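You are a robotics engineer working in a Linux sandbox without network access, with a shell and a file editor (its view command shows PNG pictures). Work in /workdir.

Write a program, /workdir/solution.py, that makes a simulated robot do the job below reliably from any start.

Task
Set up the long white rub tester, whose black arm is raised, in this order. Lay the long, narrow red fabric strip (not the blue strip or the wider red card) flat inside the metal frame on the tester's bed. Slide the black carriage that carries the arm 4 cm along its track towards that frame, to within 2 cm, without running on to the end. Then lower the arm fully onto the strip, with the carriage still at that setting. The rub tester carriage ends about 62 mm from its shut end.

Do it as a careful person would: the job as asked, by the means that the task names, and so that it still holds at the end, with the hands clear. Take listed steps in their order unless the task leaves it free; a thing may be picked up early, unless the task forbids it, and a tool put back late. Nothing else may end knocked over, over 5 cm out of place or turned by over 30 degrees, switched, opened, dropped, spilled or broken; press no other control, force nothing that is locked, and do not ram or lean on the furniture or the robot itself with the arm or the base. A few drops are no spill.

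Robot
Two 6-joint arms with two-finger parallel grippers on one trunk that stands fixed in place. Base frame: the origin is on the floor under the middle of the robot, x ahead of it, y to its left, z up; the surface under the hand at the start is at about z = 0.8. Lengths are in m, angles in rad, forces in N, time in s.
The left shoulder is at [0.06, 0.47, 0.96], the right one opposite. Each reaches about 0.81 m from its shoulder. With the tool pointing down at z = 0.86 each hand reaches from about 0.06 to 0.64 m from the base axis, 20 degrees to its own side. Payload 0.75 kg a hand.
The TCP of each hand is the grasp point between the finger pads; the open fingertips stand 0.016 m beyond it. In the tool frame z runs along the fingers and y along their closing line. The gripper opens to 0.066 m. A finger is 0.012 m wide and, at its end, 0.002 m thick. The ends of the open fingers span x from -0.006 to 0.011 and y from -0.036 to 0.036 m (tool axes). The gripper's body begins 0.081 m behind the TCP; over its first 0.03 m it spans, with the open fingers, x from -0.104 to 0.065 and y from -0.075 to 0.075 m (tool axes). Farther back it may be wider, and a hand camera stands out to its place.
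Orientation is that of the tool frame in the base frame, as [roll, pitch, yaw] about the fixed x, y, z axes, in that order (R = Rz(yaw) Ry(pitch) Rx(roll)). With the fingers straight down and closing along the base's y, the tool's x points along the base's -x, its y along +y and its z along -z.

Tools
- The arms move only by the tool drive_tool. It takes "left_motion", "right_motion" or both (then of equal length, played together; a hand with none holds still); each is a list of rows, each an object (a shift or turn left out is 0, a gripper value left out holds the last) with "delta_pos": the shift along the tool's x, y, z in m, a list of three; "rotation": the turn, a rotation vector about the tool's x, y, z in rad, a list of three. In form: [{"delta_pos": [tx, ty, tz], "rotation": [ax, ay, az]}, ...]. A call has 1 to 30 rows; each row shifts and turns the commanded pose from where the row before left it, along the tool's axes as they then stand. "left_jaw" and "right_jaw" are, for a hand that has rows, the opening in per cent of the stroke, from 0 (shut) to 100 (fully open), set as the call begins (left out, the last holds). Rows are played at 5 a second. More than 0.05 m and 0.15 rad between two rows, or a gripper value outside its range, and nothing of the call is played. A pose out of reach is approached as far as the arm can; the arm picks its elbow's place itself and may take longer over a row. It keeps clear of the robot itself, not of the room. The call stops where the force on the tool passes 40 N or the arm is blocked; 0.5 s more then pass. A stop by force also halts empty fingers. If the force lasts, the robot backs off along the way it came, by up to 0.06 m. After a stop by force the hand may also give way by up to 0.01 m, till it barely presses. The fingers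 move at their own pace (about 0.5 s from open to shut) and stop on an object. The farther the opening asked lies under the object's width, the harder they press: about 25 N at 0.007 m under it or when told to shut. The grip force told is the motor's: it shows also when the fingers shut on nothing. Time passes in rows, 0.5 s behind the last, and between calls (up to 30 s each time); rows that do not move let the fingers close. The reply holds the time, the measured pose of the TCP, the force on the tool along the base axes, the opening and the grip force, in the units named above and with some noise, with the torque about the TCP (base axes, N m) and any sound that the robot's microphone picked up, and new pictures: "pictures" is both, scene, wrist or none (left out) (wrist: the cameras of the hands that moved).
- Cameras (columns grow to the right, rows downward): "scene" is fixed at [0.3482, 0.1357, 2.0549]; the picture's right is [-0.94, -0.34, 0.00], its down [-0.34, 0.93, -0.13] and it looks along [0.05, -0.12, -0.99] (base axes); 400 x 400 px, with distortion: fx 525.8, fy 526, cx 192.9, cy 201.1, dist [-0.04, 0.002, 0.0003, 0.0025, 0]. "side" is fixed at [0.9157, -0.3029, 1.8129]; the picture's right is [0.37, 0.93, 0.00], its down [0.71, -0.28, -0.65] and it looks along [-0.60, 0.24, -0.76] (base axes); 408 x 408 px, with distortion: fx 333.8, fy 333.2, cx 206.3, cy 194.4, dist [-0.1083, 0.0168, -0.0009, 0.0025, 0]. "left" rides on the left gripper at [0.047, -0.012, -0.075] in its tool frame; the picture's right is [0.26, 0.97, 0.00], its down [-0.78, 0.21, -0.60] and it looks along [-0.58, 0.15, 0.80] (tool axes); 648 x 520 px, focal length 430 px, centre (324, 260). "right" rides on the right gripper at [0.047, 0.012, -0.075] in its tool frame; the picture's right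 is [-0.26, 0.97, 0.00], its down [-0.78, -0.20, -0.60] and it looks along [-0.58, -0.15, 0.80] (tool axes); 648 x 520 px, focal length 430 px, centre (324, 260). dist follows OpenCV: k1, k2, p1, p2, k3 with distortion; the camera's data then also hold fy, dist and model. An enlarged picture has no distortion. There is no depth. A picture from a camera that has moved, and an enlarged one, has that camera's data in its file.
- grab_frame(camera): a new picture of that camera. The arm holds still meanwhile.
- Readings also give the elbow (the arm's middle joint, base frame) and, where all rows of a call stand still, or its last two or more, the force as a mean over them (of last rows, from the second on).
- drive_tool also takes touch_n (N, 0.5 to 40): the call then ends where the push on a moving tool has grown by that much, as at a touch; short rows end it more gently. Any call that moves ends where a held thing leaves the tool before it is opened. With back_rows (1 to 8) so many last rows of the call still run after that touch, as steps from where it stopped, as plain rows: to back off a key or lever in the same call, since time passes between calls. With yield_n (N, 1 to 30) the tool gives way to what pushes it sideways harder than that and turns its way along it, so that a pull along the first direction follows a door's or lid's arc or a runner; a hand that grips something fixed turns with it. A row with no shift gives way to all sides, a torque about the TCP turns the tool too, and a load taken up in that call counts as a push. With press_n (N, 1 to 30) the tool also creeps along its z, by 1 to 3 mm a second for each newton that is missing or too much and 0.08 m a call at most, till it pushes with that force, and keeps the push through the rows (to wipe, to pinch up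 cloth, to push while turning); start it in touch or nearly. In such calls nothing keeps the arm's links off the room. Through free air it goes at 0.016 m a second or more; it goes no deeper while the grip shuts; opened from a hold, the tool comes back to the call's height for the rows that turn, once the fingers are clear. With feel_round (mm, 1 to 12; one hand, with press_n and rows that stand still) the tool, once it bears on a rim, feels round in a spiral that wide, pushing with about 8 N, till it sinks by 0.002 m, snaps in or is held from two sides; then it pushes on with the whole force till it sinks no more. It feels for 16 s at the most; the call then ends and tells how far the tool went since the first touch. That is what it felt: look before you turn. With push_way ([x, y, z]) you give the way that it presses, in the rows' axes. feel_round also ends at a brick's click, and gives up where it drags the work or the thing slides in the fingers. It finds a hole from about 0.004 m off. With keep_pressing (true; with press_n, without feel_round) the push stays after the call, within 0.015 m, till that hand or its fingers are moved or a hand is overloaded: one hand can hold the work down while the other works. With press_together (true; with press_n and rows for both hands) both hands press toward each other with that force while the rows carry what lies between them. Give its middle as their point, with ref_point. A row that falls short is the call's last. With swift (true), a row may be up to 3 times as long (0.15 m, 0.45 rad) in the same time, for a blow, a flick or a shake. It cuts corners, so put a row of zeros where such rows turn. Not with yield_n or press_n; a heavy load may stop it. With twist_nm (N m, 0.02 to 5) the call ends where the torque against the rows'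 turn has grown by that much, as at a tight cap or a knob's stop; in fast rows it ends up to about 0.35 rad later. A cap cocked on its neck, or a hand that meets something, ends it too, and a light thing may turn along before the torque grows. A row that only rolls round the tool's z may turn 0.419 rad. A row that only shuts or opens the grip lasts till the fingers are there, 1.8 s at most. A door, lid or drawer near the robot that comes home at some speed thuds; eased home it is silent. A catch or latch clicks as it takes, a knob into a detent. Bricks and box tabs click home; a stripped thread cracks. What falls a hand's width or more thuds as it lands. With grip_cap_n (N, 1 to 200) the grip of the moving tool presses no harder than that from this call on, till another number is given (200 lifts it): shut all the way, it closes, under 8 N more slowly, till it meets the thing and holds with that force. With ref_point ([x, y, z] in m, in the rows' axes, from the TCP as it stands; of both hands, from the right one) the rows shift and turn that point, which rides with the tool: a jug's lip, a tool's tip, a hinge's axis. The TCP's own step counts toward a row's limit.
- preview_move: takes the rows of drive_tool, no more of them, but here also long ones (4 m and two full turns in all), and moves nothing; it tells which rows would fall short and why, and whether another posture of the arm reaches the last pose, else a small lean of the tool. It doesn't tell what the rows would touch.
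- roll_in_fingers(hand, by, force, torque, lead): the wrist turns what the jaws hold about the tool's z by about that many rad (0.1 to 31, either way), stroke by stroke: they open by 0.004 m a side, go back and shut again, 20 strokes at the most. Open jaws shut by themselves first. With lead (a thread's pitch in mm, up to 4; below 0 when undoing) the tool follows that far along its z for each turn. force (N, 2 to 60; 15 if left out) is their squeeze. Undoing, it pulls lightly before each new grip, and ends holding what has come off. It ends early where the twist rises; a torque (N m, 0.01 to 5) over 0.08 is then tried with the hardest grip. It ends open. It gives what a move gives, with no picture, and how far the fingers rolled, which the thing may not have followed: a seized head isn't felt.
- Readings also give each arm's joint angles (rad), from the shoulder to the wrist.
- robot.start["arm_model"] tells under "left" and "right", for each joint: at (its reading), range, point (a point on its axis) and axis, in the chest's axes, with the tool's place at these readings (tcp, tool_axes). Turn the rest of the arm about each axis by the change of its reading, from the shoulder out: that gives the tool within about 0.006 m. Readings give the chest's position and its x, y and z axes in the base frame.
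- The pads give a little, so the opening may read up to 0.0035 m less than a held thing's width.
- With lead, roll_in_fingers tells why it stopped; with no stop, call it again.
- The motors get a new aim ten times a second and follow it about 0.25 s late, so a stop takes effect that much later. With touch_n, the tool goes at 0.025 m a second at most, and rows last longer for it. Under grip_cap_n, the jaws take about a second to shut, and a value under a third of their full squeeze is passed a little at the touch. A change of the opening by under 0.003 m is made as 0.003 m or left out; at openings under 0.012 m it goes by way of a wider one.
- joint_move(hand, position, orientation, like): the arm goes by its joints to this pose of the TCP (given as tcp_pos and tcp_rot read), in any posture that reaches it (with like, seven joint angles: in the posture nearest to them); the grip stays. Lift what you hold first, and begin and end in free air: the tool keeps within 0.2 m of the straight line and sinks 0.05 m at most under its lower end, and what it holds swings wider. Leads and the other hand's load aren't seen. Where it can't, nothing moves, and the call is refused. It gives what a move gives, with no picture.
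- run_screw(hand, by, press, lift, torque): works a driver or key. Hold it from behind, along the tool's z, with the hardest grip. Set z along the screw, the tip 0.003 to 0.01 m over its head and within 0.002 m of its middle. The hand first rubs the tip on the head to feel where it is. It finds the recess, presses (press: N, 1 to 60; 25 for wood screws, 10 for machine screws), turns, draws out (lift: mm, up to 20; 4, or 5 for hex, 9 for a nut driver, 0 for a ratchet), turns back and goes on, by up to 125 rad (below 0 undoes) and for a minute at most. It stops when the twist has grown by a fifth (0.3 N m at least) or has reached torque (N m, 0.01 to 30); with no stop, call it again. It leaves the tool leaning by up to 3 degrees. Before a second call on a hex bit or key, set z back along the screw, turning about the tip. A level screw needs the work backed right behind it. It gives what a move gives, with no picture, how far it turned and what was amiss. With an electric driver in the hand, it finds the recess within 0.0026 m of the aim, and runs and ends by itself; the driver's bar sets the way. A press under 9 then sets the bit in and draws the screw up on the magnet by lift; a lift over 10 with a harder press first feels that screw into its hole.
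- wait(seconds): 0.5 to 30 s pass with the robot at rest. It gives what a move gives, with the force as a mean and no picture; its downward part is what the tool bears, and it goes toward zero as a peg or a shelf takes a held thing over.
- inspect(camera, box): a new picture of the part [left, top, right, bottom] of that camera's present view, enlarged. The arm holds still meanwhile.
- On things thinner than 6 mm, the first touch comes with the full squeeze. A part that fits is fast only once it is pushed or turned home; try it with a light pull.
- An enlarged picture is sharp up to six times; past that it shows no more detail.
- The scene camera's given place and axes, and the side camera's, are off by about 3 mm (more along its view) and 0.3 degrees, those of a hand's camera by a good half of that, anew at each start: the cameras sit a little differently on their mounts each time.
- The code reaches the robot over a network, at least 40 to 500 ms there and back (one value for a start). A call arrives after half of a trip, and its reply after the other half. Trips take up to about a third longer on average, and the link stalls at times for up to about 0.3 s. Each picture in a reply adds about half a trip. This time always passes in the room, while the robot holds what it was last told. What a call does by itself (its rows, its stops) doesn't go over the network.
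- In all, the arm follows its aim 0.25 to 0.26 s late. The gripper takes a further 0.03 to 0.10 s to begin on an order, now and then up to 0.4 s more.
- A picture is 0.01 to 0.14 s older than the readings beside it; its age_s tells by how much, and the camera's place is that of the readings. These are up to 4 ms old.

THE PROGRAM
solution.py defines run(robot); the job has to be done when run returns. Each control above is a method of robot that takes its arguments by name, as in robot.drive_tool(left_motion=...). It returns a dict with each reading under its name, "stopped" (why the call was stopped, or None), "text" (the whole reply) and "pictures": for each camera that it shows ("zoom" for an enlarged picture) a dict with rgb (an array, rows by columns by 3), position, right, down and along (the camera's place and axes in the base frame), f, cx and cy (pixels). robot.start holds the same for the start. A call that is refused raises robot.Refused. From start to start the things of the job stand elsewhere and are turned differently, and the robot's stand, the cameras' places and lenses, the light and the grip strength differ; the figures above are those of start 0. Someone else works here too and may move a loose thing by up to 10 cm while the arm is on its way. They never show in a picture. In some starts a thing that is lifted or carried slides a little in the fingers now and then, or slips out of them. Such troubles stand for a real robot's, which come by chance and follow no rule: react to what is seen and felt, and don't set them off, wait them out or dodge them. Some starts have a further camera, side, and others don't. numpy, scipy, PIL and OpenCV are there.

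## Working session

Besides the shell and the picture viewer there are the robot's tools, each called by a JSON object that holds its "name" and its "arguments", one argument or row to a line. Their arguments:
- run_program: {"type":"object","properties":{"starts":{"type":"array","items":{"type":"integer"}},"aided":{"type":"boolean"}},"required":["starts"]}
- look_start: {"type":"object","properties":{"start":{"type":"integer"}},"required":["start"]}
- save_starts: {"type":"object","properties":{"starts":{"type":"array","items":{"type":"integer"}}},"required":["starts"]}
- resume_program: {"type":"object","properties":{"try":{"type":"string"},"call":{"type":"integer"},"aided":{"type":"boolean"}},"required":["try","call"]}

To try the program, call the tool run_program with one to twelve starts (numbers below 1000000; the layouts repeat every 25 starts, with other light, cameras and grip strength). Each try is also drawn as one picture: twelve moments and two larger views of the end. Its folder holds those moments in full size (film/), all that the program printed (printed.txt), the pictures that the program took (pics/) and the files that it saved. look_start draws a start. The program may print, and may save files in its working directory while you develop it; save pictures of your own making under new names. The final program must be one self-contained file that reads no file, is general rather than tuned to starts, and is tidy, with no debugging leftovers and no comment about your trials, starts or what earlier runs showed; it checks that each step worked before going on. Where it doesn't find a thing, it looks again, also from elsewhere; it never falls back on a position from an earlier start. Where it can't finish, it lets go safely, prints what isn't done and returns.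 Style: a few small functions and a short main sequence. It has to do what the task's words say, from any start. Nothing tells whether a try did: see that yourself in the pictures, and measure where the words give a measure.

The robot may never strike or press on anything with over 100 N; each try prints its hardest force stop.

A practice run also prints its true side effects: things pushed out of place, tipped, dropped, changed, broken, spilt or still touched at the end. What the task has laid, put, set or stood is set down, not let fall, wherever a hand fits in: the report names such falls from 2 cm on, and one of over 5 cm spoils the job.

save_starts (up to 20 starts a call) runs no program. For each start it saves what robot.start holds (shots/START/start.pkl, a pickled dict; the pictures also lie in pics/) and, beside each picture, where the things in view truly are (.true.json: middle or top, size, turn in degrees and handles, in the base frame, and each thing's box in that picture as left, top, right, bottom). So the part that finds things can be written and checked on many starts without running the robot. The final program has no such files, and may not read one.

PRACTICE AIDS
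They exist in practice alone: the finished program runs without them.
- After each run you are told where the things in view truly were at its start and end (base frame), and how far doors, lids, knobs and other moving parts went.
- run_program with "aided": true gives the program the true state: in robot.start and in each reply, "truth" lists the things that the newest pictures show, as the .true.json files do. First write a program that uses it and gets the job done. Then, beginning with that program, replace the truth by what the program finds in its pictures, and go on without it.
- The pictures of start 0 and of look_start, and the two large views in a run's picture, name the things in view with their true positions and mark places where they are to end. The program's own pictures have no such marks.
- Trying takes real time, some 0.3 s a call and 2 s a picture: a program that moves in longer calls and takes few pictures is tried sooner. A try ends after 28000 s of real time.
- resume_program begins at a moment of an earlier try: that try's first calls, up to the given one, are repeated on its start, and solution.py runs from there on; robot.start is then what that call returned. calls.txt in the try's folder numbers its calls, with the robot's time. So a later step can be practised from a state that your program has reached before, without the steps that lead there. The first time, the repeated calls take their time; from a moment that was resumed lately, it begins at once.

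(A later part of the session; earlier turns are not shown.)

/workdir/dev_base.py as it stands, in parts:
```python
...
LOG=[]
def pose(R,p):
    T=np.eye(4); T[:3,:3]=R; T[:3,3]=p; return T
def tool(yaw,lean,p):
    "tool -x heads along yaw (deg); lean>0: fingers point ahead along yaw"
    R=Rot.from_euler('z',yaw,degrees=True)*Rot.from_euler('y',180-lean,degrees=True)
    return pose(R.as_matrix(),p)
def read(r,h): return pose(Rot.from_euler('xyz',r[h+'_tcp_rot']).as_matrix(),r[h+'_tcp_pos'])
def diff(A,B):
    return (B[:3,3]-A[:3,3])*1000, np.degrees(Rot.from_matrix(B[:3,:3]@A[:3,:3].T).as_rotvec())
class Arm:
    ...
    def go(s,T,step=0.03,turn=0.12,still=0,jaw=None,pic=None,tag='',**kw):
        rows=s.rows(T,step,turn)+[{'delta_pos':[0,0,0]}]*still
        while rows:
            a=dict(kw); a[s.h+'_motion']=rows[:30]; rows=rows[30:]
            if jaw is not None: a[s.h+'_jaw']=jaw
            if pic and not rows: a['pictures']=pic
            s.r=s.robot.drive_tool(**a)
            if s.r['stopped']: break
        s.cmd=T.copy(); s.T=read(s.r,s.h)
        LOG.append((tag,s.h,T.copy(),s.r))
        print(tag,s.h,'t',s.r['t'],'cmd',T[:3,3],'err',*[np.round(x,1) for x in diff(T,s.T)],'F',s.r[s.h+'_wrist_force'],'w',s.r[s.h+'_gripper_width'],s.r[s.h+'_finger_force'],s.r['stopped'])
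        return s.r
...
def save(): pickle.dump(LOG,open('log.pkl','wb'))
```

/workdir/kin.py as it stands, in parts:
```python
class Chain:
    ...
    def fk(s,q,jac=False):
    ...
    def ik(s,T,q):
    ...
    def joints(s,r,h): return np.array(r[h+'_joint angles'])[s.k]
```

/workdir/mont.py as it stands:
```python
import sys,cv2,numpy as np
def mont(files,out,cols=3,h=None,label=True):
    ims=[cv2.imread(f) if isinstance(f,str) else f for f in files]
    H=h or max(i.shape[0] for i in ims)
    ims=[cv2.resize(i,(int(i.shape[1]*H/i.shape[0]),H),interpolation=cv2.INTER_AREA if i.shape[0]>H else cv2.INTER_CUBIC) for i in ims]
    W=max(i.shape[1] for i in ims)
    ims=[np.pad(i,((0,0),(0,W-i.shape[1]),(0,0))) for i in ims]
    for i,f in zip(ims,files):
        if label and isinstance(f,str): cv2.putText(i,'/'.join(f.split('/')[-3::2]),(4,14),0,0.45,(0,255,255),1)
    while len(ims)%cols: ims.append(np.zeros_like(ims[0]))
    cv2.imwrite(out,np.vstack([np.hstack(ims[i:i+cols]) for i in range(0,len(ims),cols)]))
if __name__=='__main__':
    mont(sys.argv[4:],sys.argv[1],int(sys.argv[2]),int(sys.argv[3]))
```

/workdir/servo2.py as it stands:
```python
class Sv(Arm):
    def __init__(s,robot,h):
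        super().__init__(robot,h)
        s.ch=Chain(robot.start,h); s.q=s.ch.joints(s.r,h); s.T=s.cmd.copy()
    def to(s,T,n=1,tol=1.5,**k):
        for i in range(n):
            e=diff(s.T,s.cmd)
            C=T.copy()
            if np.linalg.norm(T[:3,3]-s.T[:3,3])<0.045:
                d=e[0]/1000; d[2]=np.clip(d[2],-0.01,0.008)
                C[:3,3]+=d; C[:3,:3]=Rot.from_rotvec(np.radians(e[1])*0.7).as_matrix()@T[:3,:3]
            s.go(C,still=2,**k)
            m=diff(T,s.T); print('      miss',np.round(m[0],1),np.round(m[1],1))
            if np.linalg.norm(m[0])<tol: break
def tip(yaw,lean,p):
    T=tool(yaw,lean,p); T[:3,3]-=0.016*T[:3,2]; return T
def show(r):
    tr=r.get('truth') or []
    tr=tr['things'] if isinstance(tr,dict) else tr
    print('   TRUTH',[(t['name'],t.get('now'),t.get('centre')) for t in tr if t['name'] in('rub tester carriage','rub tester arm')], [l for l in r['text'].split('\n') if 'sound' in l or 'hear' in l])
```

```bash
cd /workdir; sed -i "s/^        print(tag,s.h,'t'/        if VERB: print(tag,s.h,'t'/; s/^LOG=\[\]/LOG=[]; VERB=False/" dev_base.py; sed -i "s/; print('      miss',np.round(m\[0\],1),np.round(m\[1\],1))//" servo2.py; cat > exp.py <<'E'
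def grip(H,a,r,psi,th,back=0):
    R0=Rot.from_euler('y',th,degrees=True).as_matrix()@Rot.from_euler('z',-psi,degrees=True).as_matrix()@np.array([[0,0,1],[1,0,0],[0,1,0.]])
    Rx=Rot.from_euler('x',-a,degrees=True).as_matrix()
    return pose(Rx@R0,H+Rx@([0,-r,0]-back*R0[:,2]))
def now(r):
    tr=r.get('truth') or []
    tr=tr['things'] if isinstance(tr,dict) else tr
    return [t.get('now') for t in tr if t['name'] in('rub tester carriage','rub tester arm')]
def rep(L,T,tag):
    e=diff(T,L.T); c=diff(T,L.cmd)
    print(tag,now(L.r),'miss',np.round(e[0]),np.round(e[1],1),'cmd',np.round(c[0]),'F',np.round(L.r['left_wrist_force']),L.r['left_gripper_width'],L.r['stopped'],[l for l in L.r['text'].split('\n') if 'sound' in l or 'hear' in l])
def run(robot):
    L=Sv(robot,'left')
    L.to(tip(-90,35,[0.555,0.36,0.96]),jaw=0)
    L.to(tip(-90,35,[0.555,0.32,0.90]))
    L.to(tip(-90,35,[0.555,0.31,0.882]),n=2)
    for y in (0.29,0.27,0.25):
        T=tip(-90,35,[0.555,y,0.882]); L.to(T,step=0.005,pic='scene'); rep(L,T,y)
    L.to(tip(-90,35,[0.555,0.30,0.90]))
    L.to(tip(-90,35,[0.50,0.36,1.05]),pic='scene')
    H=np.array([.55,.271+.0216-now(L.r)[0],.904])
    g=lambda a,back=0: grip(H,a,0.29,25,15,back)
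    L.to(g(49.2,0.12),jaw=100,pic='wrist')
    L.to(g(49.2,0.04),n=2,pic='wrist')
    L.to(g(49.2,0),n=3,pic='both'); rep(L,g(49.2),'at')
    L.go(L.cmd,still=3,jaw=0,grip_cap_n=15,pic='both'); rep(L,g(49.2),'shut')
    for a in [47,45,42,39,35,30,25,20,15,10,6,3,1,-1]:
        L.to(g(a),step=0.006,pic='both' if a in(35,10,-1) else 'scene'); rep(L,g(a),a)
    L.go(L.cmd,still=3,jaw=45,pic='both'); rep(L,g(0),'open')
    L.to(g(0,0.04),step=0.01,pic='scene'); rep(L,g(0,0.04),'out')
    L.to(g(8,0.12),pic='both'); rep(L,g(8,0.12),'out')
    save()
E
python3 - <<'E'
s=open('/workdir/servo2.py').read(); print(s[-400:])
E
cat dev_base.py kin.py servo2.py exp.py > solution.py
```

```text
.linalg.norm(m[0])<tol: break
def tip(yaw,lean,p):
    T=tool(yaw,lean,p); T[:3,3]-=0.016*T[:3,2]; return T
def show(r):
    tr=r.get('truth') or []
    tr=tr['things'] if isinstance(tr,dict) else tr
    print('   TRUTH',[(t['name'],t.get('now'),t.get('centre')) for t in tr if t['name'] in('rub tester carriage','rub tester arm')], [l for l in r['text'].split('\n') if 'sound' in l or 'hear' in l])
```

{"name": "run_program", "arguments": {
  "starts": [0],
  "aided": true
}}

```text
start 0: the program ran to its end; ended at 72 s after 33 calls; force stops 0; side effects: none; picture: runs/011_start0/film.png
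truly, at the start (base frame, m): rub specimen middle [0.39, -0.074, 0.803], turned 0.0 degrees; rub tester bed top [0.55, -0.135, 0.862], turned -90.0 degrees; rub tester carriage middle [0.558, 0.271, 0.878], slid to 0.0216 (shut 0.0, open 0.102); rub tester arm middle [0.55, 0.132, 1.066], turned to 49.2 degrees (shut -1.0, open 50.0); rub specimen middle [0.37, 0.238, 0.803], turned 90.0 degrees
truly, at the end (base frame, m): rub specimen middle [0.39, -0.074, 0.803], turned 0.0 degrees; rub tester bed top [0.55, -0.135, 0.862], turned -90.0 degrees; rub tester carriage middle [0.558, 0.229, 0.878], slid to 0.0634 (shut 0.0, open 0.102); rub tester arm middle [0.55, 0.09, 1.066], turned to 49.2 degrees (shut -1.0, open 50.0); rub specimen middle [0.37, 0.238, 0.803], turned 90.0 degrees; rub tester crank middle [0.647, 0.087, 1.008], turned to 105.2 degrees (shut 0.0, open 360.0); rub tester middle [0.577, 0.057, 0.895], turned -90.0 degrees; shoulder pad middle [0.69, 0.063, 0.806]; shade card middle [0.68, 0.26, 0.802], turned -90.0 degrees; calibration tile middle [0.67, 0.39, 0.806], turned 90.0 degrees; shoulder pad middle [0.69, -0.127, 0.806]
truly, parts that move: rub tester carriage slides from 0 (shut) to 102 (open) mm: 21.6 at the start, 21.6 to 63.6 on the way, 63.4 at the end; rub tester arm turns from -1 (shut) to 50 (open) degrees: 49.2 at the start, 49.2 to 49.2 on the way, 49.2 at the end; rub tester crank turns from 0 (shut) to 360 (open) degrees: 55.1 at the start, 55.1 to 105.2 on the way, 105.2 at the end; plating gauge power switch turns from -7 (shut) to 7 (open) degrees: -7 at the start, -7 to -7 on the way, -7 at the end; needle detector power switch turns from -7 (shut) to 7 (open) degrees: -7 at the start, -7 to -7 on the way, -7 at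 the end; needle detector sense dial turns from 0 (shut) to 60 (open) degrees: 0 at the start, 0 to 0 on the way, 0 at the end
0.29 [0.0219, 49.2] miss [-3.  3. -3.] [0.2 0.5 0.2] cmd [-1. -2. -0.] F [-15.   4.   0.] 0.0 None []
0.27 [0.0437, 49.2] miss [1. 1. 1.] [0.2 0.2 0.1] cmd [ 1. -5.  3.] F [-18.   6.   1.] 0.0 None []
0.25 [0.0636, 49.2] miss [-1.  1. -0.] [ 0.3  0.3 -0.1] cmd [ 0. -6.  2.] F [-17.   7.   2.] 0.0 None []
at [0.0634, 49.2] miss [-18.  90. -60.] [ 12.   22.9 -13.1] cmd [0. 0. 0.] F [-8.  8.  1.] 0.0658 None []
shut [0.0634, 49.2] miss [-18.  90. -61.] [ 12.3  23.3 -13.3] cmd [0. 0. 0.] F [-10.   9.  -0.] 0.0 None []
47 [0.0634, 49.2] miss [-21.  93. -56.] [ 12.   22.9 -13.4] cmd [0. 0. 0.] F [-5.  4.  1.] 0.0 None []
45 [0.0634, 49.2] miss [-25.  95. -56.] [ 12.1  23.1 -13.4] cmd [0. 0. 0.] F [-5.  2.  3.] 0.0 None []
42 [0.0634, 49.2] miss [-27. 103. -48.] [  9.9  23.5 -13.1] cmd [0. 0. 0.] F [-3.  4.  3.] 0.0 None []
39 [0.0634, 49.2] miss [-32. 105. -47.] [ 10.   23.5 -13.3] cmd [0. 0. 0.] F [-3.  4.  3.] 0.0 None []
35 [0.0634, 49.2] miss [-40. 110. -44.] [ 10.4  23.8 -13.6] cmd [0. 0. 0.] F [-0.  0.  3.] 0.0 None []
30 [0.0634, 49.2] miss [-40. 123. -24.] [  5.4  24.5 -12.5] cmd [0. 0. 0.] F [-1.  0.  4.] 0.0 None []
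25 [0.0634, 49.2] miss [-50. 126. -20.] [  5.7  24.7 -12.5] cmd [0. 0. 0.] F [-1.  2.  2.] 0.0 None []
20 [0.0634, 49.2] miss [-55. 132.  -4.] [  2.7  25.2 -12.2] cmd [0. 0. 0.] F [ 1. -1.  2.] 0.0 None []
15 [0.0634, 49.2] miss [-66. 135.  -0.] [  3.   25.7 -12.5] cmd [0. 0. 0.] F [0. 0. 1.] 0.0 None []
10 [0.0634, 49.2] miss [-71. 139.  16.] [  0.1  26.3 -11.7] cmd [0. 0. 0.] F [-1.  1.  1.] 0.0 None []
6 [0.0634, 49.2] miss [-79. 140.  19.] [  0.2  26.7 -11.7] cmd [0. 0. 0.] F [-0. -0.  0.] 0.0 None []
3 [0.0634, 49.2] miss [-86. 141.  22.] [  0.5  26.9 -12. ] cmd [0. 0. 0.] F [0. 0. 1.] 0.0 None []
1 [0.0634, 49.2] miss [-86. 142.  31.] [ -1.4  27.1 -11.4] cmd [0. 0. 0.] F [-0.  1.  1.] 0.0 None []
-1 [0.0634, 49.2] miss [-89. 142.  33.] [ -1.2  27.2 -11.4] cmd [0. 0. 0.] F [-0. -1.  1.] 0.0 None []
open [0.0634, 49.2] miss [-90. 142.  27.] [ -0.2  27.1 -11.6] cmd [ 0.  0. -5.] F [0. 0. 0.] 0.0299 None []
out [0.0634, 49.2] miss [-77. 146.  28.] [ -0.3  28.1 -11.1] cmd [0. 0. 0.] F [ 10. -11.  -6.] 0.0299 None []
out [0.0634, 49.2] miss [-36. 156.  56.] [ -0.4  28.  -11.4] cmd [0. 0. 0.] F [ 10. -10.  -4.] 0.0299 None []
```

```bash
cd /workdir; python3 - <<'E'
from dv import *
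L=pickle.load(open('runs/011_start0/log.pkl','rb'))
for i,(tag,h,T,r) in enumerate(L[:14]):
    print(i,T[:3,3],*[np.round(x) for x in diff(T,read(r,h))],np.round(np.degrees(r['left_joint angles'])),r['stopped'])
print(L[8][3]['text']); print(L[9][3]['text'][:600]); print(L[9][3].keys())
E
```

```text
0 [0.555  0.3692 0.9731] [-1.  2. -0.] [1. 0. 0.] [ -2.  30.   0.  71.  35.  82. -97.] None
1 [0.555  0.3292 0.9131] [0. 3. 3.] [ 1. -0.  0.] [  3.  33.   0.  77.  36.  72. -99.] None
2 [0.5549 0.3164 0.8925] [2. 2. 3.] [ 0. -0.  0.] [   4.   35.    0.   77.   38.   70. -100.] None
3 [0.5531 0.3167 0.8917] [1. 2. 0.] [0. 0. 0.] [   4.   35.    0.   78.   38.   69. -100.] None
4 [0.5536 0.2972 0.8947] [-1.  5. -3.] [0. 1. 0.] [  6.  35.   0.  78.  38.  68. -98.] None
5 [0.5561 0.2745 0.898 ] [-0.  6. -2.] [0. 1. 0.] [  9.  36.   0.  76.  37.  68. -96.] None
6 [0.555  0.2536 0.8973] [-1.  7. -2.] [1. 1. 0.] [ 11.  36.   0.  75.  37.  67. -94.] None
7 [0.555  0.3092 0.9131] [  0.  -0. -16.] [0. 2. 0.] [  6.  35.   0.  76.  37.  71. -97.] None
8 [0.5    0.3692 1.0631] [  1.  -1. -17.] [0. 2. 0.] [ -2.  18.   0.  76.  35.  90. -92.] None
9 [0.4449 0.0942 1.1035] [ 22.  93. -18.] [ 12.  23. -13.] [  31.   -5.    0.  120.  134.   12. -174.] None
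10 [0.515  0.0579 1.1169] [-12.  98. -42.] [ 12.  23. -13.] [  32.    4.    0.  111.  136.   12. -176.] None
11 [0.515  0.0579 1.1169] [-12.  98. -41.] [ 12.  23. -13.] [  32.    4.    0.  111.  136.   12. -176.] None
12 [0.55   0.0397 1.1235] [-18.  91. -60.] [ 12.  23. -13.] [  33.   11.    0.  103.  137.   11. -177.] None
13 [0.55   0.0397 1.1235] [-18.  91. -60.] [ 12.  23. -13.] [  33.   11.    0.  103.  137.   11. -177.] None
t: 20.5
left_tcp_pos: [0.5013, 0.3681, 1.0464]
left_tcp_rot: [-3.102, 0.609, 1.594]
left_wrist_force: [2.9, -0.6, -6.4]
left_mean force: [1.09, -0.38, -7.06]
left_ft_torque: [-0.1, -0.33, 0.22]
left_gripper_width: 0.0
left_finger_force: 17.7
left_joint angles: [-0.028, 0.307, 0.0, 1.323, 0.607, 1.566, -1.609]
left_elbow: [0.207, 0.4739, 1.228]
right_tcp_pos: [0.2999, -0.4704, 1.1586]
right_tcp_rot: [3.14, -0.007, -3.141]
right_wrist_force: [-0.5, 0.8, -0.4]
right_mean force: [-0.48, 0.39, -0.32]
right_ft_torque: [-0.07, -0.07, -0.05]
right_gripper_width: 0.066
right_finger_force: 0.1
right_joint angles: [-0.003, -0.337, 0.0, 1.583, 0.002, 1.902, -0.003]
right_elbow: [0.017, -0.47, 1.2631]
left joints allow a turn about the tool's z of: [1.396, -4.538]
chest position: [-0.0001, -0.0001, 0.96]
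chest axes: [[1.0, 0.0, 0.0], [0.0, 1.0, 0.0], [0.0, 0.0, 1.0]]
t: 23.6
left_tcp_pos: [0.4672, 0.1867, 1.0854]
left_tcp_rot: [2.009, 0.874, 1.211]
left_wrist_force: [7.9, -3.4, 1.0]
left_ft_torque: [-0.16, -0.21, -0.26]
left_gripper_width: 0.0658
left_finger_force: 0.1
left_joint angles: [0.546, -0.091, 0.0, 2.087, 2.335, 0.211, -3.039]
left_elbow: [0.088, 0.453, 1.2641]
left hand out of reach, approached as far as the arm can: row 9 (row 9: joint 6 at its end (1 is at the shoulder); short by 0.007 m and 0.035 rad)
right_tcp_pos: [0.2999, -0.4704, 1.1586]
right_tcp_rot: [3.14, -0.007, -3.141]
right_wrist_force: [-1.0, 1.3, -0.6]
right_ft_torque: [-0.01, -0
dict_keys(['stopped', 'text', 't', 'left_tcp_pos', 'left_tcp_rot', 'left_wrist_force', 'left_ft_torque', 'left_gripper_width', 'left_finger_force', 'left_joint angles', 'left_elbow', 'left hand out of reach, approached as far as the arm can', 'right_tcp_pos', 'right_tcp_rot', 'right_wrist_force', 'right_ft_torque', 'right_gripper_width', 'right_finger_force', 'right_joint angles', 'right_elbow', "left joints allow a turn about the tool's z of", 'chest position', 'chest axes', 'truth', 'pictures'])
```

```bash
cd /workdir; cat > hand.py <<'E'
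class Hand:
    def __init__(s,robot,h):
        s.robot,s.h=robot,h; s.take(robot.start)
    def take(s,r,tag='',T=None):
        s.r=r; s.T=read(r,s.h); LOG.append((tag,s.h,T,r))
        for k in r:
            if 'reach' in k: print('REACH',tag,r[k])
        return r
    def go(s,T,step=0.03,turn=0.12,still=2,jaw=None,pic=None,tag='',**kw):
        A=s.T; d=T[:3,3]-A[:3,3]; w=Rot.from_matrix(A[:3,:3].T@T[:3,:3]).as_rotvec()
        n=int(np.clip(np.ceil(max(np.linalg.norm(d)/step,np.linalg.norm(w)/turn)),1,30-still))
        rows=[{'delta_pos':((A[:3,:3]@Rot.from_rotvec(w*i/n).as_matrix()).T@d/n).tolist(),'rotation':(w/n).tolist()} for i in range(n)]
        a=dict(kw); a[s.h+'_motion']=rows+[{'delta_pos':[0,0,0]}]*still
        if jaw is not None: a[s.h+'_jaw']=jaw
        if pic: a['pictures']=pic
        return s.take(s.robot.drive_tool(**a),tag,T)
    def to(s,T,n=1,tol=1.5,**k):
        for i in range(n):
            s.go(T,**k)
            if np.linalg.norm(diff(T,s.T)[0])<tol: break
    def swing(s,T,like=None,tag=''):
        k={} if like is None else {'like':np.radians(like).tolist()}
        return s.take(s.robot.joint_move(hand=s.h,position=T[:3,3].tolist(),orientation=Rot.from_matrix(T[:3,:3]).as_euler('xyz').tolist(),**k),tag,T)
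def tip(yaw,lean,p):
    T=tool(yaw,lean,p); T[:3,3]-=0.016*T[:3,2]; return T
E
cat > exp.py <<'E'
def grip(H,a,r,psi,th,back=0):
    R0=Rot.from_euler('y',th,degrees=True).as_matrix()@Rot.from_euler('z',-psi,degrees=True).as_matrix()@np.array([[0,0,1],[1,0,0],[0,1,0.]])
    Rx=Rot.from_euler('x',-a,degrees=True).as_matrix()
    return pose(Rx@R0,H+Rx@([0,-r,0]-back*R0[:,2]))
def now(r):
    tr=r.get('truth') or []
    tr=tr['things'] if isinstance(tr,dict) else tr
    return [t.get('now') for t in tr if t['name'] in('rub tester carriage','rub tester arm')]
def rep(L,T,tag):
    e=diff(T,L.T)
    print(tag,now(L.r),np.round(e[0]),np.round(e[1],1),'F',np.round(L.r['left_wrist_force']),L.r['left_gripper_width'],L.r['stopped'] or '',*[l for l in L.r['text'].split('\n') if 'sound' in l or 'hear' in l])
def run(robot):
    L=Hand(robot,'left')
    L.to(tip(-90,35,[0.555,0.36,0.96]),jaw=0)
    L.to(tip(-90,35,[0.555,0.32,0.90]))
    L.to(tip(-90,35,[0.555,0.31,0.882]),n=2)
    for y in (0.28,0.25):
        T=tip(-90,35,[0.555,y,0.882]); L.to(T,step=0.005,pic='scene'); rep(L,T,y)
    L.to(tip(-90,35,[0.555,0.30,0.92]))
    L.to(tip(-90,35,[0.38,0.33,1.1]),pic='scene')
    H=np.array([.55,.271+.0216-now(L.r)[0],.904])
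    g=lambda a,back=0: grip(H,a,0.29,25,15,back)
    L.swing(g(49.2,0.18),like=[35,0,0,110,30,-40,-70]); rep(L,g(49.2,0.18),'swing'); print(np.round(np.degrees(L.r['left_joint angles'])))
    L.to(g(49.2,0.10),jaw=100,pic='wrist')
    L.to(g(49.2,0.04),n=2,pic='wrist')
    L.to(g(49.2,0),n=3,pic='both'); rep(L,g(49.2),'at')
    L.go(L.T,still=3,jaw=0,grip_cap_n=15,pic='both'); rep(L,g(49.2),'shut')
    for a in [47,45,42,39,35,30,25,20,15,10,6,3,1,-1]:
        L.to(g(a),step=0.006,pic='both' if a in(35,10,-1) else 'scene'); rep(L,g(a),a)
    L.go(L.T,still=3,jaw=45,pic='both'); rep(L,g(0),'open')
    L.to(g(0,0.04),step=0.01,pic='scene'); rep(L,g(0,0.04),'out')
    L.to(g(8,0.12),pic='both'); rep(L,g(8,0.12),'out')
    save()
E
cat dev_base.py hand.py exp.py > solution.py
```

```text
(no output)
```

{"name": "run_program", "arguments": {
  "starts": [0],
  "aided": true
}}

```text
start 0: the program crashed; ended at 19 s after 8 calls; force stops 0; side effects: none; picture: runs/012_start0/film.png
truly, at the start (base frame, m): rub specimen middle [0.39, -0.074, 0.803], turned 0.0 degrees; rub tester bed top [0.55, -0.135, 0.862], turned -90.0 degrees; rub tester carriage middle [0.558, 0.271, 0.878], slid to 0.0216 (shut 0.0, open 0.102); rub tester arm middle [0.55, 0.132, 1.066], turned to 49.2 degrees (shut -1.0, open 50.0); rub specimen middle [0.37, 0.238, 0.803], turned 90.0 degrees
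truly, at the end (base frame, m): rub specimen middle [0.39, -0.074, 0.803], turned 0.0 degrees; rub tester bed top [0.55, -0.135, 0.862], turned -90.0 degrees; rub tester carriage middle [0.558, 0.228, 0.878], slid to 0.0648 (shut 0.0, open 0.102); rub tester arm middle [0.55, 0.089, 1.066], turned to 49.2 degrees (shut -1.0, open 50.0); rub specimen middle [0.37, 0.238, 0.803], turned 90.0 degrees; rub tester crank middle [0.646, 0.088, 1.008], turned to 106.8 degrees (shut 0.0, open 360.0); calibration tile middle [0.67, 0.39, 0.806], turned 90.0 degrees; shade card middle [0.68, 0.26, 0.802], turned -90.0 degrees; rub tester middle [0.577, 0.057, 0.895], turned -90.0 degrees
truly, parts that move: rub tester carriage slides from 0 (shut) to 102 (open) mm: 21.6 at the start, 21.6 to 64.9 on the way, 64.8 at the end; rub tester arm turns from -1 (shut) to 50 (open) degrees: 49.2 at the start, 49.2 to 49.2 on the way, 49.2 at the end; rub tester crank turns from 0 (shut) to 360 (open) degrees: 55.1 at the start, 55.1 to 106.8 on the way, 106.8 at the end; plating gauge power switch turns from -7 (shut) to 7 (open) degrees: -7 at the start, -7 to -7 on the way, -7 at the end; needle detector power switch turns from -7 (shut) to 7 (open) degrees: -7 at the start, -7 to -7 on the way, -7 at the end; needle detector sense dial turns from 0 (shut) to 60 (open) degrees: 0 at the start, 0 to 0 on the way, 0 at the end
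0.28 [0.0306, 49.2] [-2.  4. -5.] [ 0.3  0.5 -0. ] F [-16.   5.   2.] 0.0 
0.25 [0.0649, 49.2] [-1. -0. -0.] [-0.1  0.2  0.1] F [-16.   6.   1.] 0.0 
Traceback (most recent call last):
  File "solution.py", line 94, in run
    L.swing(g(49.2,0.18),like=[35,0,0,110,30,-40,-70]); rep(L,g(49.2,0.18),'swing'); print(np.round(np.degrees(L.r['left_joint angles'])))
    ~~~~~~~^^^^^^^^^^^^^^^^^^^^^^^^^^^^^^^^^^^^^^^^^^^
  File "solution.py", line 69, in swing
    return s.take(s.robot.joint_move(hand=s.h,position=T[:3,3].tolist(),orientation=Rot.from_matrix(T[:3,:3]).as_euler('xyz').tolist(),**k),tag,T)
                  ~~~~~~~~~~~~~~~~~~^^^^^^^^^^^^^^^^^^^^^^^^^^^^^^^^^^^^^^^^^^^^^^^^^^^^^^^^^^^^^^^^^^^^^^^^^^^^^^^^^^^^^^^^^^^^^^^^^^^^^^^
Refused: it found no way there; nothing moved
```

```bash
cd /workdir; cat > t1.py <<'E'
from dv import *
exec(open('hand.py').read()); exec(open('exp.py').read())
st=pickle.load(open('shots/0/start.pkl','rb'))
ch=Chain(st,'left'); q0=ch.joints(st,'left')
def walk(ch,q,Ts,verbose=True):
    A=ch.fk(q)
    for T in Ts:
        w=Rot.from_matrix(A[:3,:3].T@T[:3,:3]).as_rotvec(); qs=[]
        for s in np.linspace(0,1,41)[1:]:
            q2=ch.ik(pose(A[:3,:3]@Rot.from_rotvec(w*s).as_matrix(),A[:3,3]*(1-s)+T[:3,3]*s),q)
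            if q2 is None:
                if verbose: print('   FAIL at',s,np.round(np.degrees(q)))
                return None
            q=q2; qs.append(q)
        if verbose: print('  ',T[:3,3],np.round(np.degrees(q)),'min pitch',round(np.degrees(np.abs(np.array(qs)[:,4]).min())))
        A=T
    return q
if __name__=='__main__':
  H=np.array([.55,.231,.904])
  for psi,th in [(25,15),(15,20),(20,25)]:
   g=lambda a,back=0: grip(H,a,0.29,psi,th,back)
   for W in [tool(0,30,[.42,.15,1.1]),tool(-30,0,[.40,.12,1.1])]:
    print(psi,th)
    walk(ch,q0,[tip(-90,35,[0.555,0.30,0.92]),tip(-90,35,[0.45,0.33,1.05]),W,g(49,.10),g(49),g(25),g(0),g(0,.05),g(8,.12)])
E
python3 t1.py
```

```text
25 15
   [0.555  0.3092 0.9331] [  5.  32.  75.  37.  73. -95.] min pitch 70
   [0.45   0.3392 1.0631] [  2.   6.  89.  35.  85. -91.] min pitch 74
   [0.42 0.15 1.1 ] [ 51.  11.  74. -23.  77.  52.] min pitch 57
   [0.4625 0.0862 1.1064] [  52.   12.  112. -147.   49.  113.] min pitch 43
   [0.55   0.0407 1.1229] [  47.   26.   86. -147.   37.  109.] min pitch 37
   [ 0.55   -0.0318  1.0266] [  52.   40.   73. -130.   31.   74.] min pitch 31
   [ 0.55  -0.059  0.904] [  55.   54.   63. -111.   30.   38.] min pitch 30
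   [ 0.5062 -0.0379  0.9157] [  57.   45.   79. -118.   35.   47.] min pitch 30
   [ 0.4449 -0.002   0.9652] [  61.   30.   99. -125.   42.   63.] min pitch 35
25 15
   [0.555  0.3092 0.9331] [  5.  32.  75.  37.  73. -95.] min pitch 70
   [0.45   0.3392 1.0631] [  2.   6.  89.  35.  85. -91.] min pitch 74
   [0.4  0.12 1.1 ] [ 46.  33.  33.   0. 114.  16.] min pitch 79
   [0.4625 0.0862 1.1064] [  52.   12.  112. -147.   49.  113.] min pitch 34
   [0.55   0.0407 1.1229] [  47.   26.   86. -147.   37.  109.] min pitch 37
   [ 0.55   -0.0318  1.0266] [  52.   40.   73. -130.   31.   74.] min pitch 31
   [ 0.55  -0.059  0.904] [  55.   54.   63. -111.   30.   38.] min pitch 30
   [ 0.5062 -0.0379  0.9157] [  57.   45.   79. -118.   35.   47.] min pitch 30
   [ 0.4449 -0.002   0.9652] [  61.   30.   99. -125.   42.   63.] min pitch 35
15 20
   [0.555  0.3092 0.9331] [  5.  32.  75.  37.  73. -95.] min pitch 70
   [0.45   0.3392 1.0631] [  2.   6.  89.  35.  85. -91.] min pitch 74
   [0.42 0.15 1.1 ] [ 51.  11.  74. -23.  77.  52.] min pitch 57
   [0.4592 0.0827 1.125 ] [  54.    8.  106. -124.   36.   92.] min pitch 36
   [0.55   0.0407 1.1229] [  48.   24.   82. -120.   27.   86.] min pitch 27
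   [ 0.55   -0.0318  1.0266] [ 54.  40.  66. -96.  31.  44.] min pitch 28
   [ 0.55  -0.059  0.904] [ 57.  58.  52. -83.  39.  13.] min pitch 31
   [ 0.5046 -0.0461  0.9205] [ 60.  48.  67. -89.  41.  22.] min pitch 39
   [ 0.4411 -0.0199  0.9793] [ 65.  32.  86. -95.  44.  37.] min pitch 42
15 20
   [0.555  0.3092 0.9331] [  5.  32.  75.  37.  73. -95.] min pitch 70
   [0.45   0.3392 1.0631] [  2.   6.  89.  35.  85. -91.] min pitch 74
   [0.4  0.12 1.1 ] [ 46.  33.  33.   0. 114.  16.] min pitch 79
   [0.4592 0.0827 1.125 ] [  54.    8.  106. -124.   36.   92.] min pitch 33
   [0.55   0.0407 1.1229] [  48.   24.   82. -120.   27.   86.] min pitch 27
   [ 0.55   -0.0318  1.0266] [ 54.  40.  66. -96.  31.  44.] min pitch 28
   [ 0.55  -0.059  0.904] [ 57.  58.  52. -83.  39.  13.] min pitch 31
   [ 0.5046 -0.0461  0.9205] [ 60.  48.  67. -89.  41.  22.] min pitch 39
   [ 0.4411 -0.0199  0.9793] [ 65.  32.  86. -95.  44.  37.] min pitch 42
20 25
   [0.555  0.3092 0.9331] [  5.  32.  75.  37.  73. -95.] min pitch 70
   [0.45   0.3392 1.0631] [  2.   6.  89.  35.  85. -91.] min pitch 74
   [0.42 0.15 1.1 ] [ 51.  11.  74. -23.  77.  52.] min pitch 57
   [0.4648 0.0932 1.1231] [  49.    6.  110. -143.   30.  111.] min pitch 29
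   [0.55   0.0407 1.1229] [  45.   23.   85. -141.   22.  106.] min pitch 22
   [ 0.55   -0.0318  1.0266] [  52.   38.   70. -100.   22.   49.] min pitch 21
   [ 0.55  -0.059  0.904] [ 55.  55.  55. -77.  31.   9.] min pitch 22
   [ 0.5074 -0.0419  0.9239] [ 58.  44.  71. -86.  33.  20.] min pitch 31
   [ 0.4478 -0.0089  0.9858] [ 61.  28.  91. -96.  34.  38.] min pitch 33
20 25
   [0.555  0.3092 0.9331] [  5.  32.  75.  37.  73. -95.] min pitch 70
   [0.45   0.3392 1.0631] [  2.   6.  89.  35.  85. -91.] min pitch 74
   [0.4  0.12 1.1 ] [ 46.  33.  33.   0. 114.  16.] min pitch 79
   [0.4648 0.0932 1.1231] [  49.    6.  110. -143.   30.  111.] min pitch 24
   [0.55   0.0407 1.1229] [  45.   23.   85. -141.   22.  106.] min pitch 22
   [ 0.55   -0.0318  1.0266] [  52.   38.   70. -100.   22.   49.] min pitch 21
   [ 0.55  -0.059  0.904] [ 55.  55.  55. -77.  31.   9.] min pitch 22
   [ 0.5074 -0.0419  0.9239] [ 58.  44.  71. -86.  33.  20.] min pitch 31
   [ 0.4478 -0.0089  0.9858] [ 61.  28.  91. -96.  34.  38.] min pitch 33
```

```bash
cd /workdir; python3 - <<'E'
s=open('exp.py').read()
s=s.replace("L.to(tip(-90,35,[0.38,0.33,1.1]),pic='scene')","L.to(tip(-90,35,[0.45,0.33,1.05]),pic='scene')")
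s=s.replace("grip(H,a,0.29,25,15,back)","grip(H,a,0.29,20,15,back)")
i=s.index("    L.swing("); j=s.index("\n",i)
s=s[:i]+"    L.to(tool(0,30,[.40,.15,1.1]))"+s[j:]
open('exp.py','w').write(s)
E
cat dev_base.py hand.py exp.py > solution.py
```

```text
(no output)
```

{"name": "run_program", "arguments": {
  "starts": [0],
  "aided": true
}}

```text
start 0: the program ran to its end; ended at 81 s after 32 calls; force stops 0; side effects: none; picture: runs/013_start0/film.png
truly, at the start (base frame, m): rub specimen middle [0.39, -0.074, 0.803], turned 0.0 degrees; rub tester bed top [0.55, -0.135, 0.862], turned -90.0 degrees; rub tester carriage middle [0.558, 0.271, 0.878], slid to 0.0216 (shut 0.0, open 0.102); rub tester arm middle [0.55, 0.132, 1.066], turned to 49.2 degrees (shut -1.0, open 50.0); rub specimen middle [0.37, 0.238, 0.803], turned 90.0 degrees
truly, at the end (base frame, m): rub specimen middle [0.39, -0.074, 0.803], turned 0.0 degrees; rub tester bed top [0.55, -0.135, 0.862], turned -90.0 degrees; rub tester carriage middle [0.558, 0.23, 0.878], slid to 0.0622 (shut 0.0, open 0.102); rub tester arm middle [0.55, 0.017, 0.902], turned to -0.6 degrees (shut -1.0, open 50.0); rub tester middle [0.577, 0.057, 0.895], turned -90.0 degrees; rub tester crank middle [0.647, 0.087, 1.008], turned to 104.5 degrees (shut 0.0, open 360.0); shoulder pad middle [0.69, -0.127, 0.806]; shoulder pad middle [0.69, 0.063, 0.806]; rub specimen middle [0.37, 0.238, 0.803], turned 90.0 degrees; brass eyelet middle [0.65, -0.28, 0.802], turned 90.0 degrees; brass eyelet middle [0.68, -0.325, 0.802], turned 90.0 degrees; shade card middle [0.68, 0.26, 0.802], turned -90.0 degrees; brass eyelet middle [0.65, -0.37, 0.802], turned 90.0 degrees; needle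 detector sense dial middle [0.859, -0.062, 0.872], turned to 0.0 degrees (shut 0.0, open 60.0)
truly, parts that move: rub tester carriage slides from 0 (shut) to 102 (open) mm: 21.6 at the start, 21.6 to 73.8 on the way, 62.2 at the end; rub tester arm turns from -1 (shut) to 50 (open) degrees: 49.2 at the start, -0.6 to 49.2 on the way, -0.6 at the end; rub tester crank turns from 0 (shut) to 360 (open) degrees: 55.1 at the start, 55.1 to 117.7 on the way, 104.5 at the end; plating gauge power switch turns from -7 (shut) to 7 (open) degrees: -7 at the start, -7 to -7 on the way, -7 at the end; needle detector power switch turns from -7 (shut) to 7 (open) degrees: -7 at the start, -7 to -7 on the way, -7 at the end; needle detector sense dial turns from 0 (shut) to 60 (open) degrees: 0 at the start, 0 to 0 on the way, 0 at the end; eyelet press ram slides from 0 (shut) to 42 (open) mm: -0 at the start, -0 to -0 on the way, -0 at the end
0.28 [0.0306, 49.2] [-2.  4. -5.] [ 0.3  0.5 -0. ] F [-16.   5.   2.] 0.0 
0.25 [0.0649, 49.2] [-1. -0. -0.] [-0.1  0.2  0.1] F [-16.   6.   1.] 0.0 
at [0.0648, 49.2] [1. 0. 1.] [-0.1 -0.   0.1] F [0. 0. 2.] 0.0658 
shut [0.0653, 47.4] [5. 5. 1.] [ 0.3 -0.5  1. ] F [-1.  6.  5.] 0.015 
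47 [0.0644, 45.7] [5. 8. 3.] [-0.1 -0.4  0.9] F [-4. 13.  1.] 0.015 
45 [0.0571, 40.3] [  4.   2. -11.] [1.5 0.6 0.3] F [-2. 13.  1.] 0.0154 
42 [0.0575, 37.8] [  4.   4. -10.] [0.2 1.1 0.5] F [ 1. 13. -0.] 0.0156 
39 [0.0621, 36.7] [ 4.  5. -3.] [-0.5  0.5  0.6] F [-2. 20.  1.] 0.0154 
35 [0.0675, 33.9] [4. 2. 1.] [-0.  -0.3  0.3] F [-2. 20.  1.] 0.015 
30 [0.0677, 29.5] [3. 2. 2.] [ 0.1 -0.1  0.6] F [ 4. 19.  0.] 0.015 
25 [0.0673, 24.9] [2. 3. 2.] [ 0.2 -0.1  0.4] F [ 4. 21.  0.] 0.015 
20 [0.0715, -0.6] [-33. -29.  17.] [-1.6 -0.8 -4.1] F [-0.  1. -1.] 0.0 stopped in row 5 (left hand): the held thing left the tool; the commanded pose is now the measured one
15 [0.0715, -0.6] [-2. -1.  7.] [-0.8 -0.  -0.4] F [-12.  16.   3.] 0.0 
10 [0.0715, -0.6] [2. 1. 1.] [ 0.4 -0.1  0.5] F [-12.  18.   4.] 0.0 
6 [0.0715, -0.6] [1. 1. 0.] [-0.3 -0.  -0. ] F [-11.  18.   6.] 0.0 
3 [0.0715, -0.6] [-1. -0. -0.] [-0.2  0.1 -0.3] F [-11.  18.   5.] 0.0 
1 [0.0715, -0.6] [0. 0. 1.] [-0.  0. -0.] F [-12.  18.   5.] 0.0 
-1 [0.0731, -0.6] [ 0. -1.  7.] [-0.3 -0.8  0.2] F [-13.  17.   9.] 0.0 
open [0.0738, -0.6] [ 3. -2. 17.] [ 0.3 -2.3  0.2] F [-3.  5. 11.] 0.0281 
out [0.0621, -0.6] [ -3.   2. -39.] [2.1 2.6 0.2] F [ 12. -17.  -6.] 0.0297 
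out [0.0622, -0.6] [ 0. -1. -1.] [ 0.4  0.3 -0.1] F [  8. -16.  -6.] 0.0299
```

```bash
cd /workdir; python3 mont.py v/a.png 3 400 $(ls runs/013_start0/pics/0*_left.png | tail -n +2 | head -9); cp runs/013_start0/film.png v/b.png; ls runs/013_start0/film
```

```text
00_0s.png
01_10s.png
02_26s.png
03_33s.png
04_42s.png
05_46s.png
06_53s.png
07_58s.png
08_67s.png
09_71s.png
10_78s.png
11_81s.png
```

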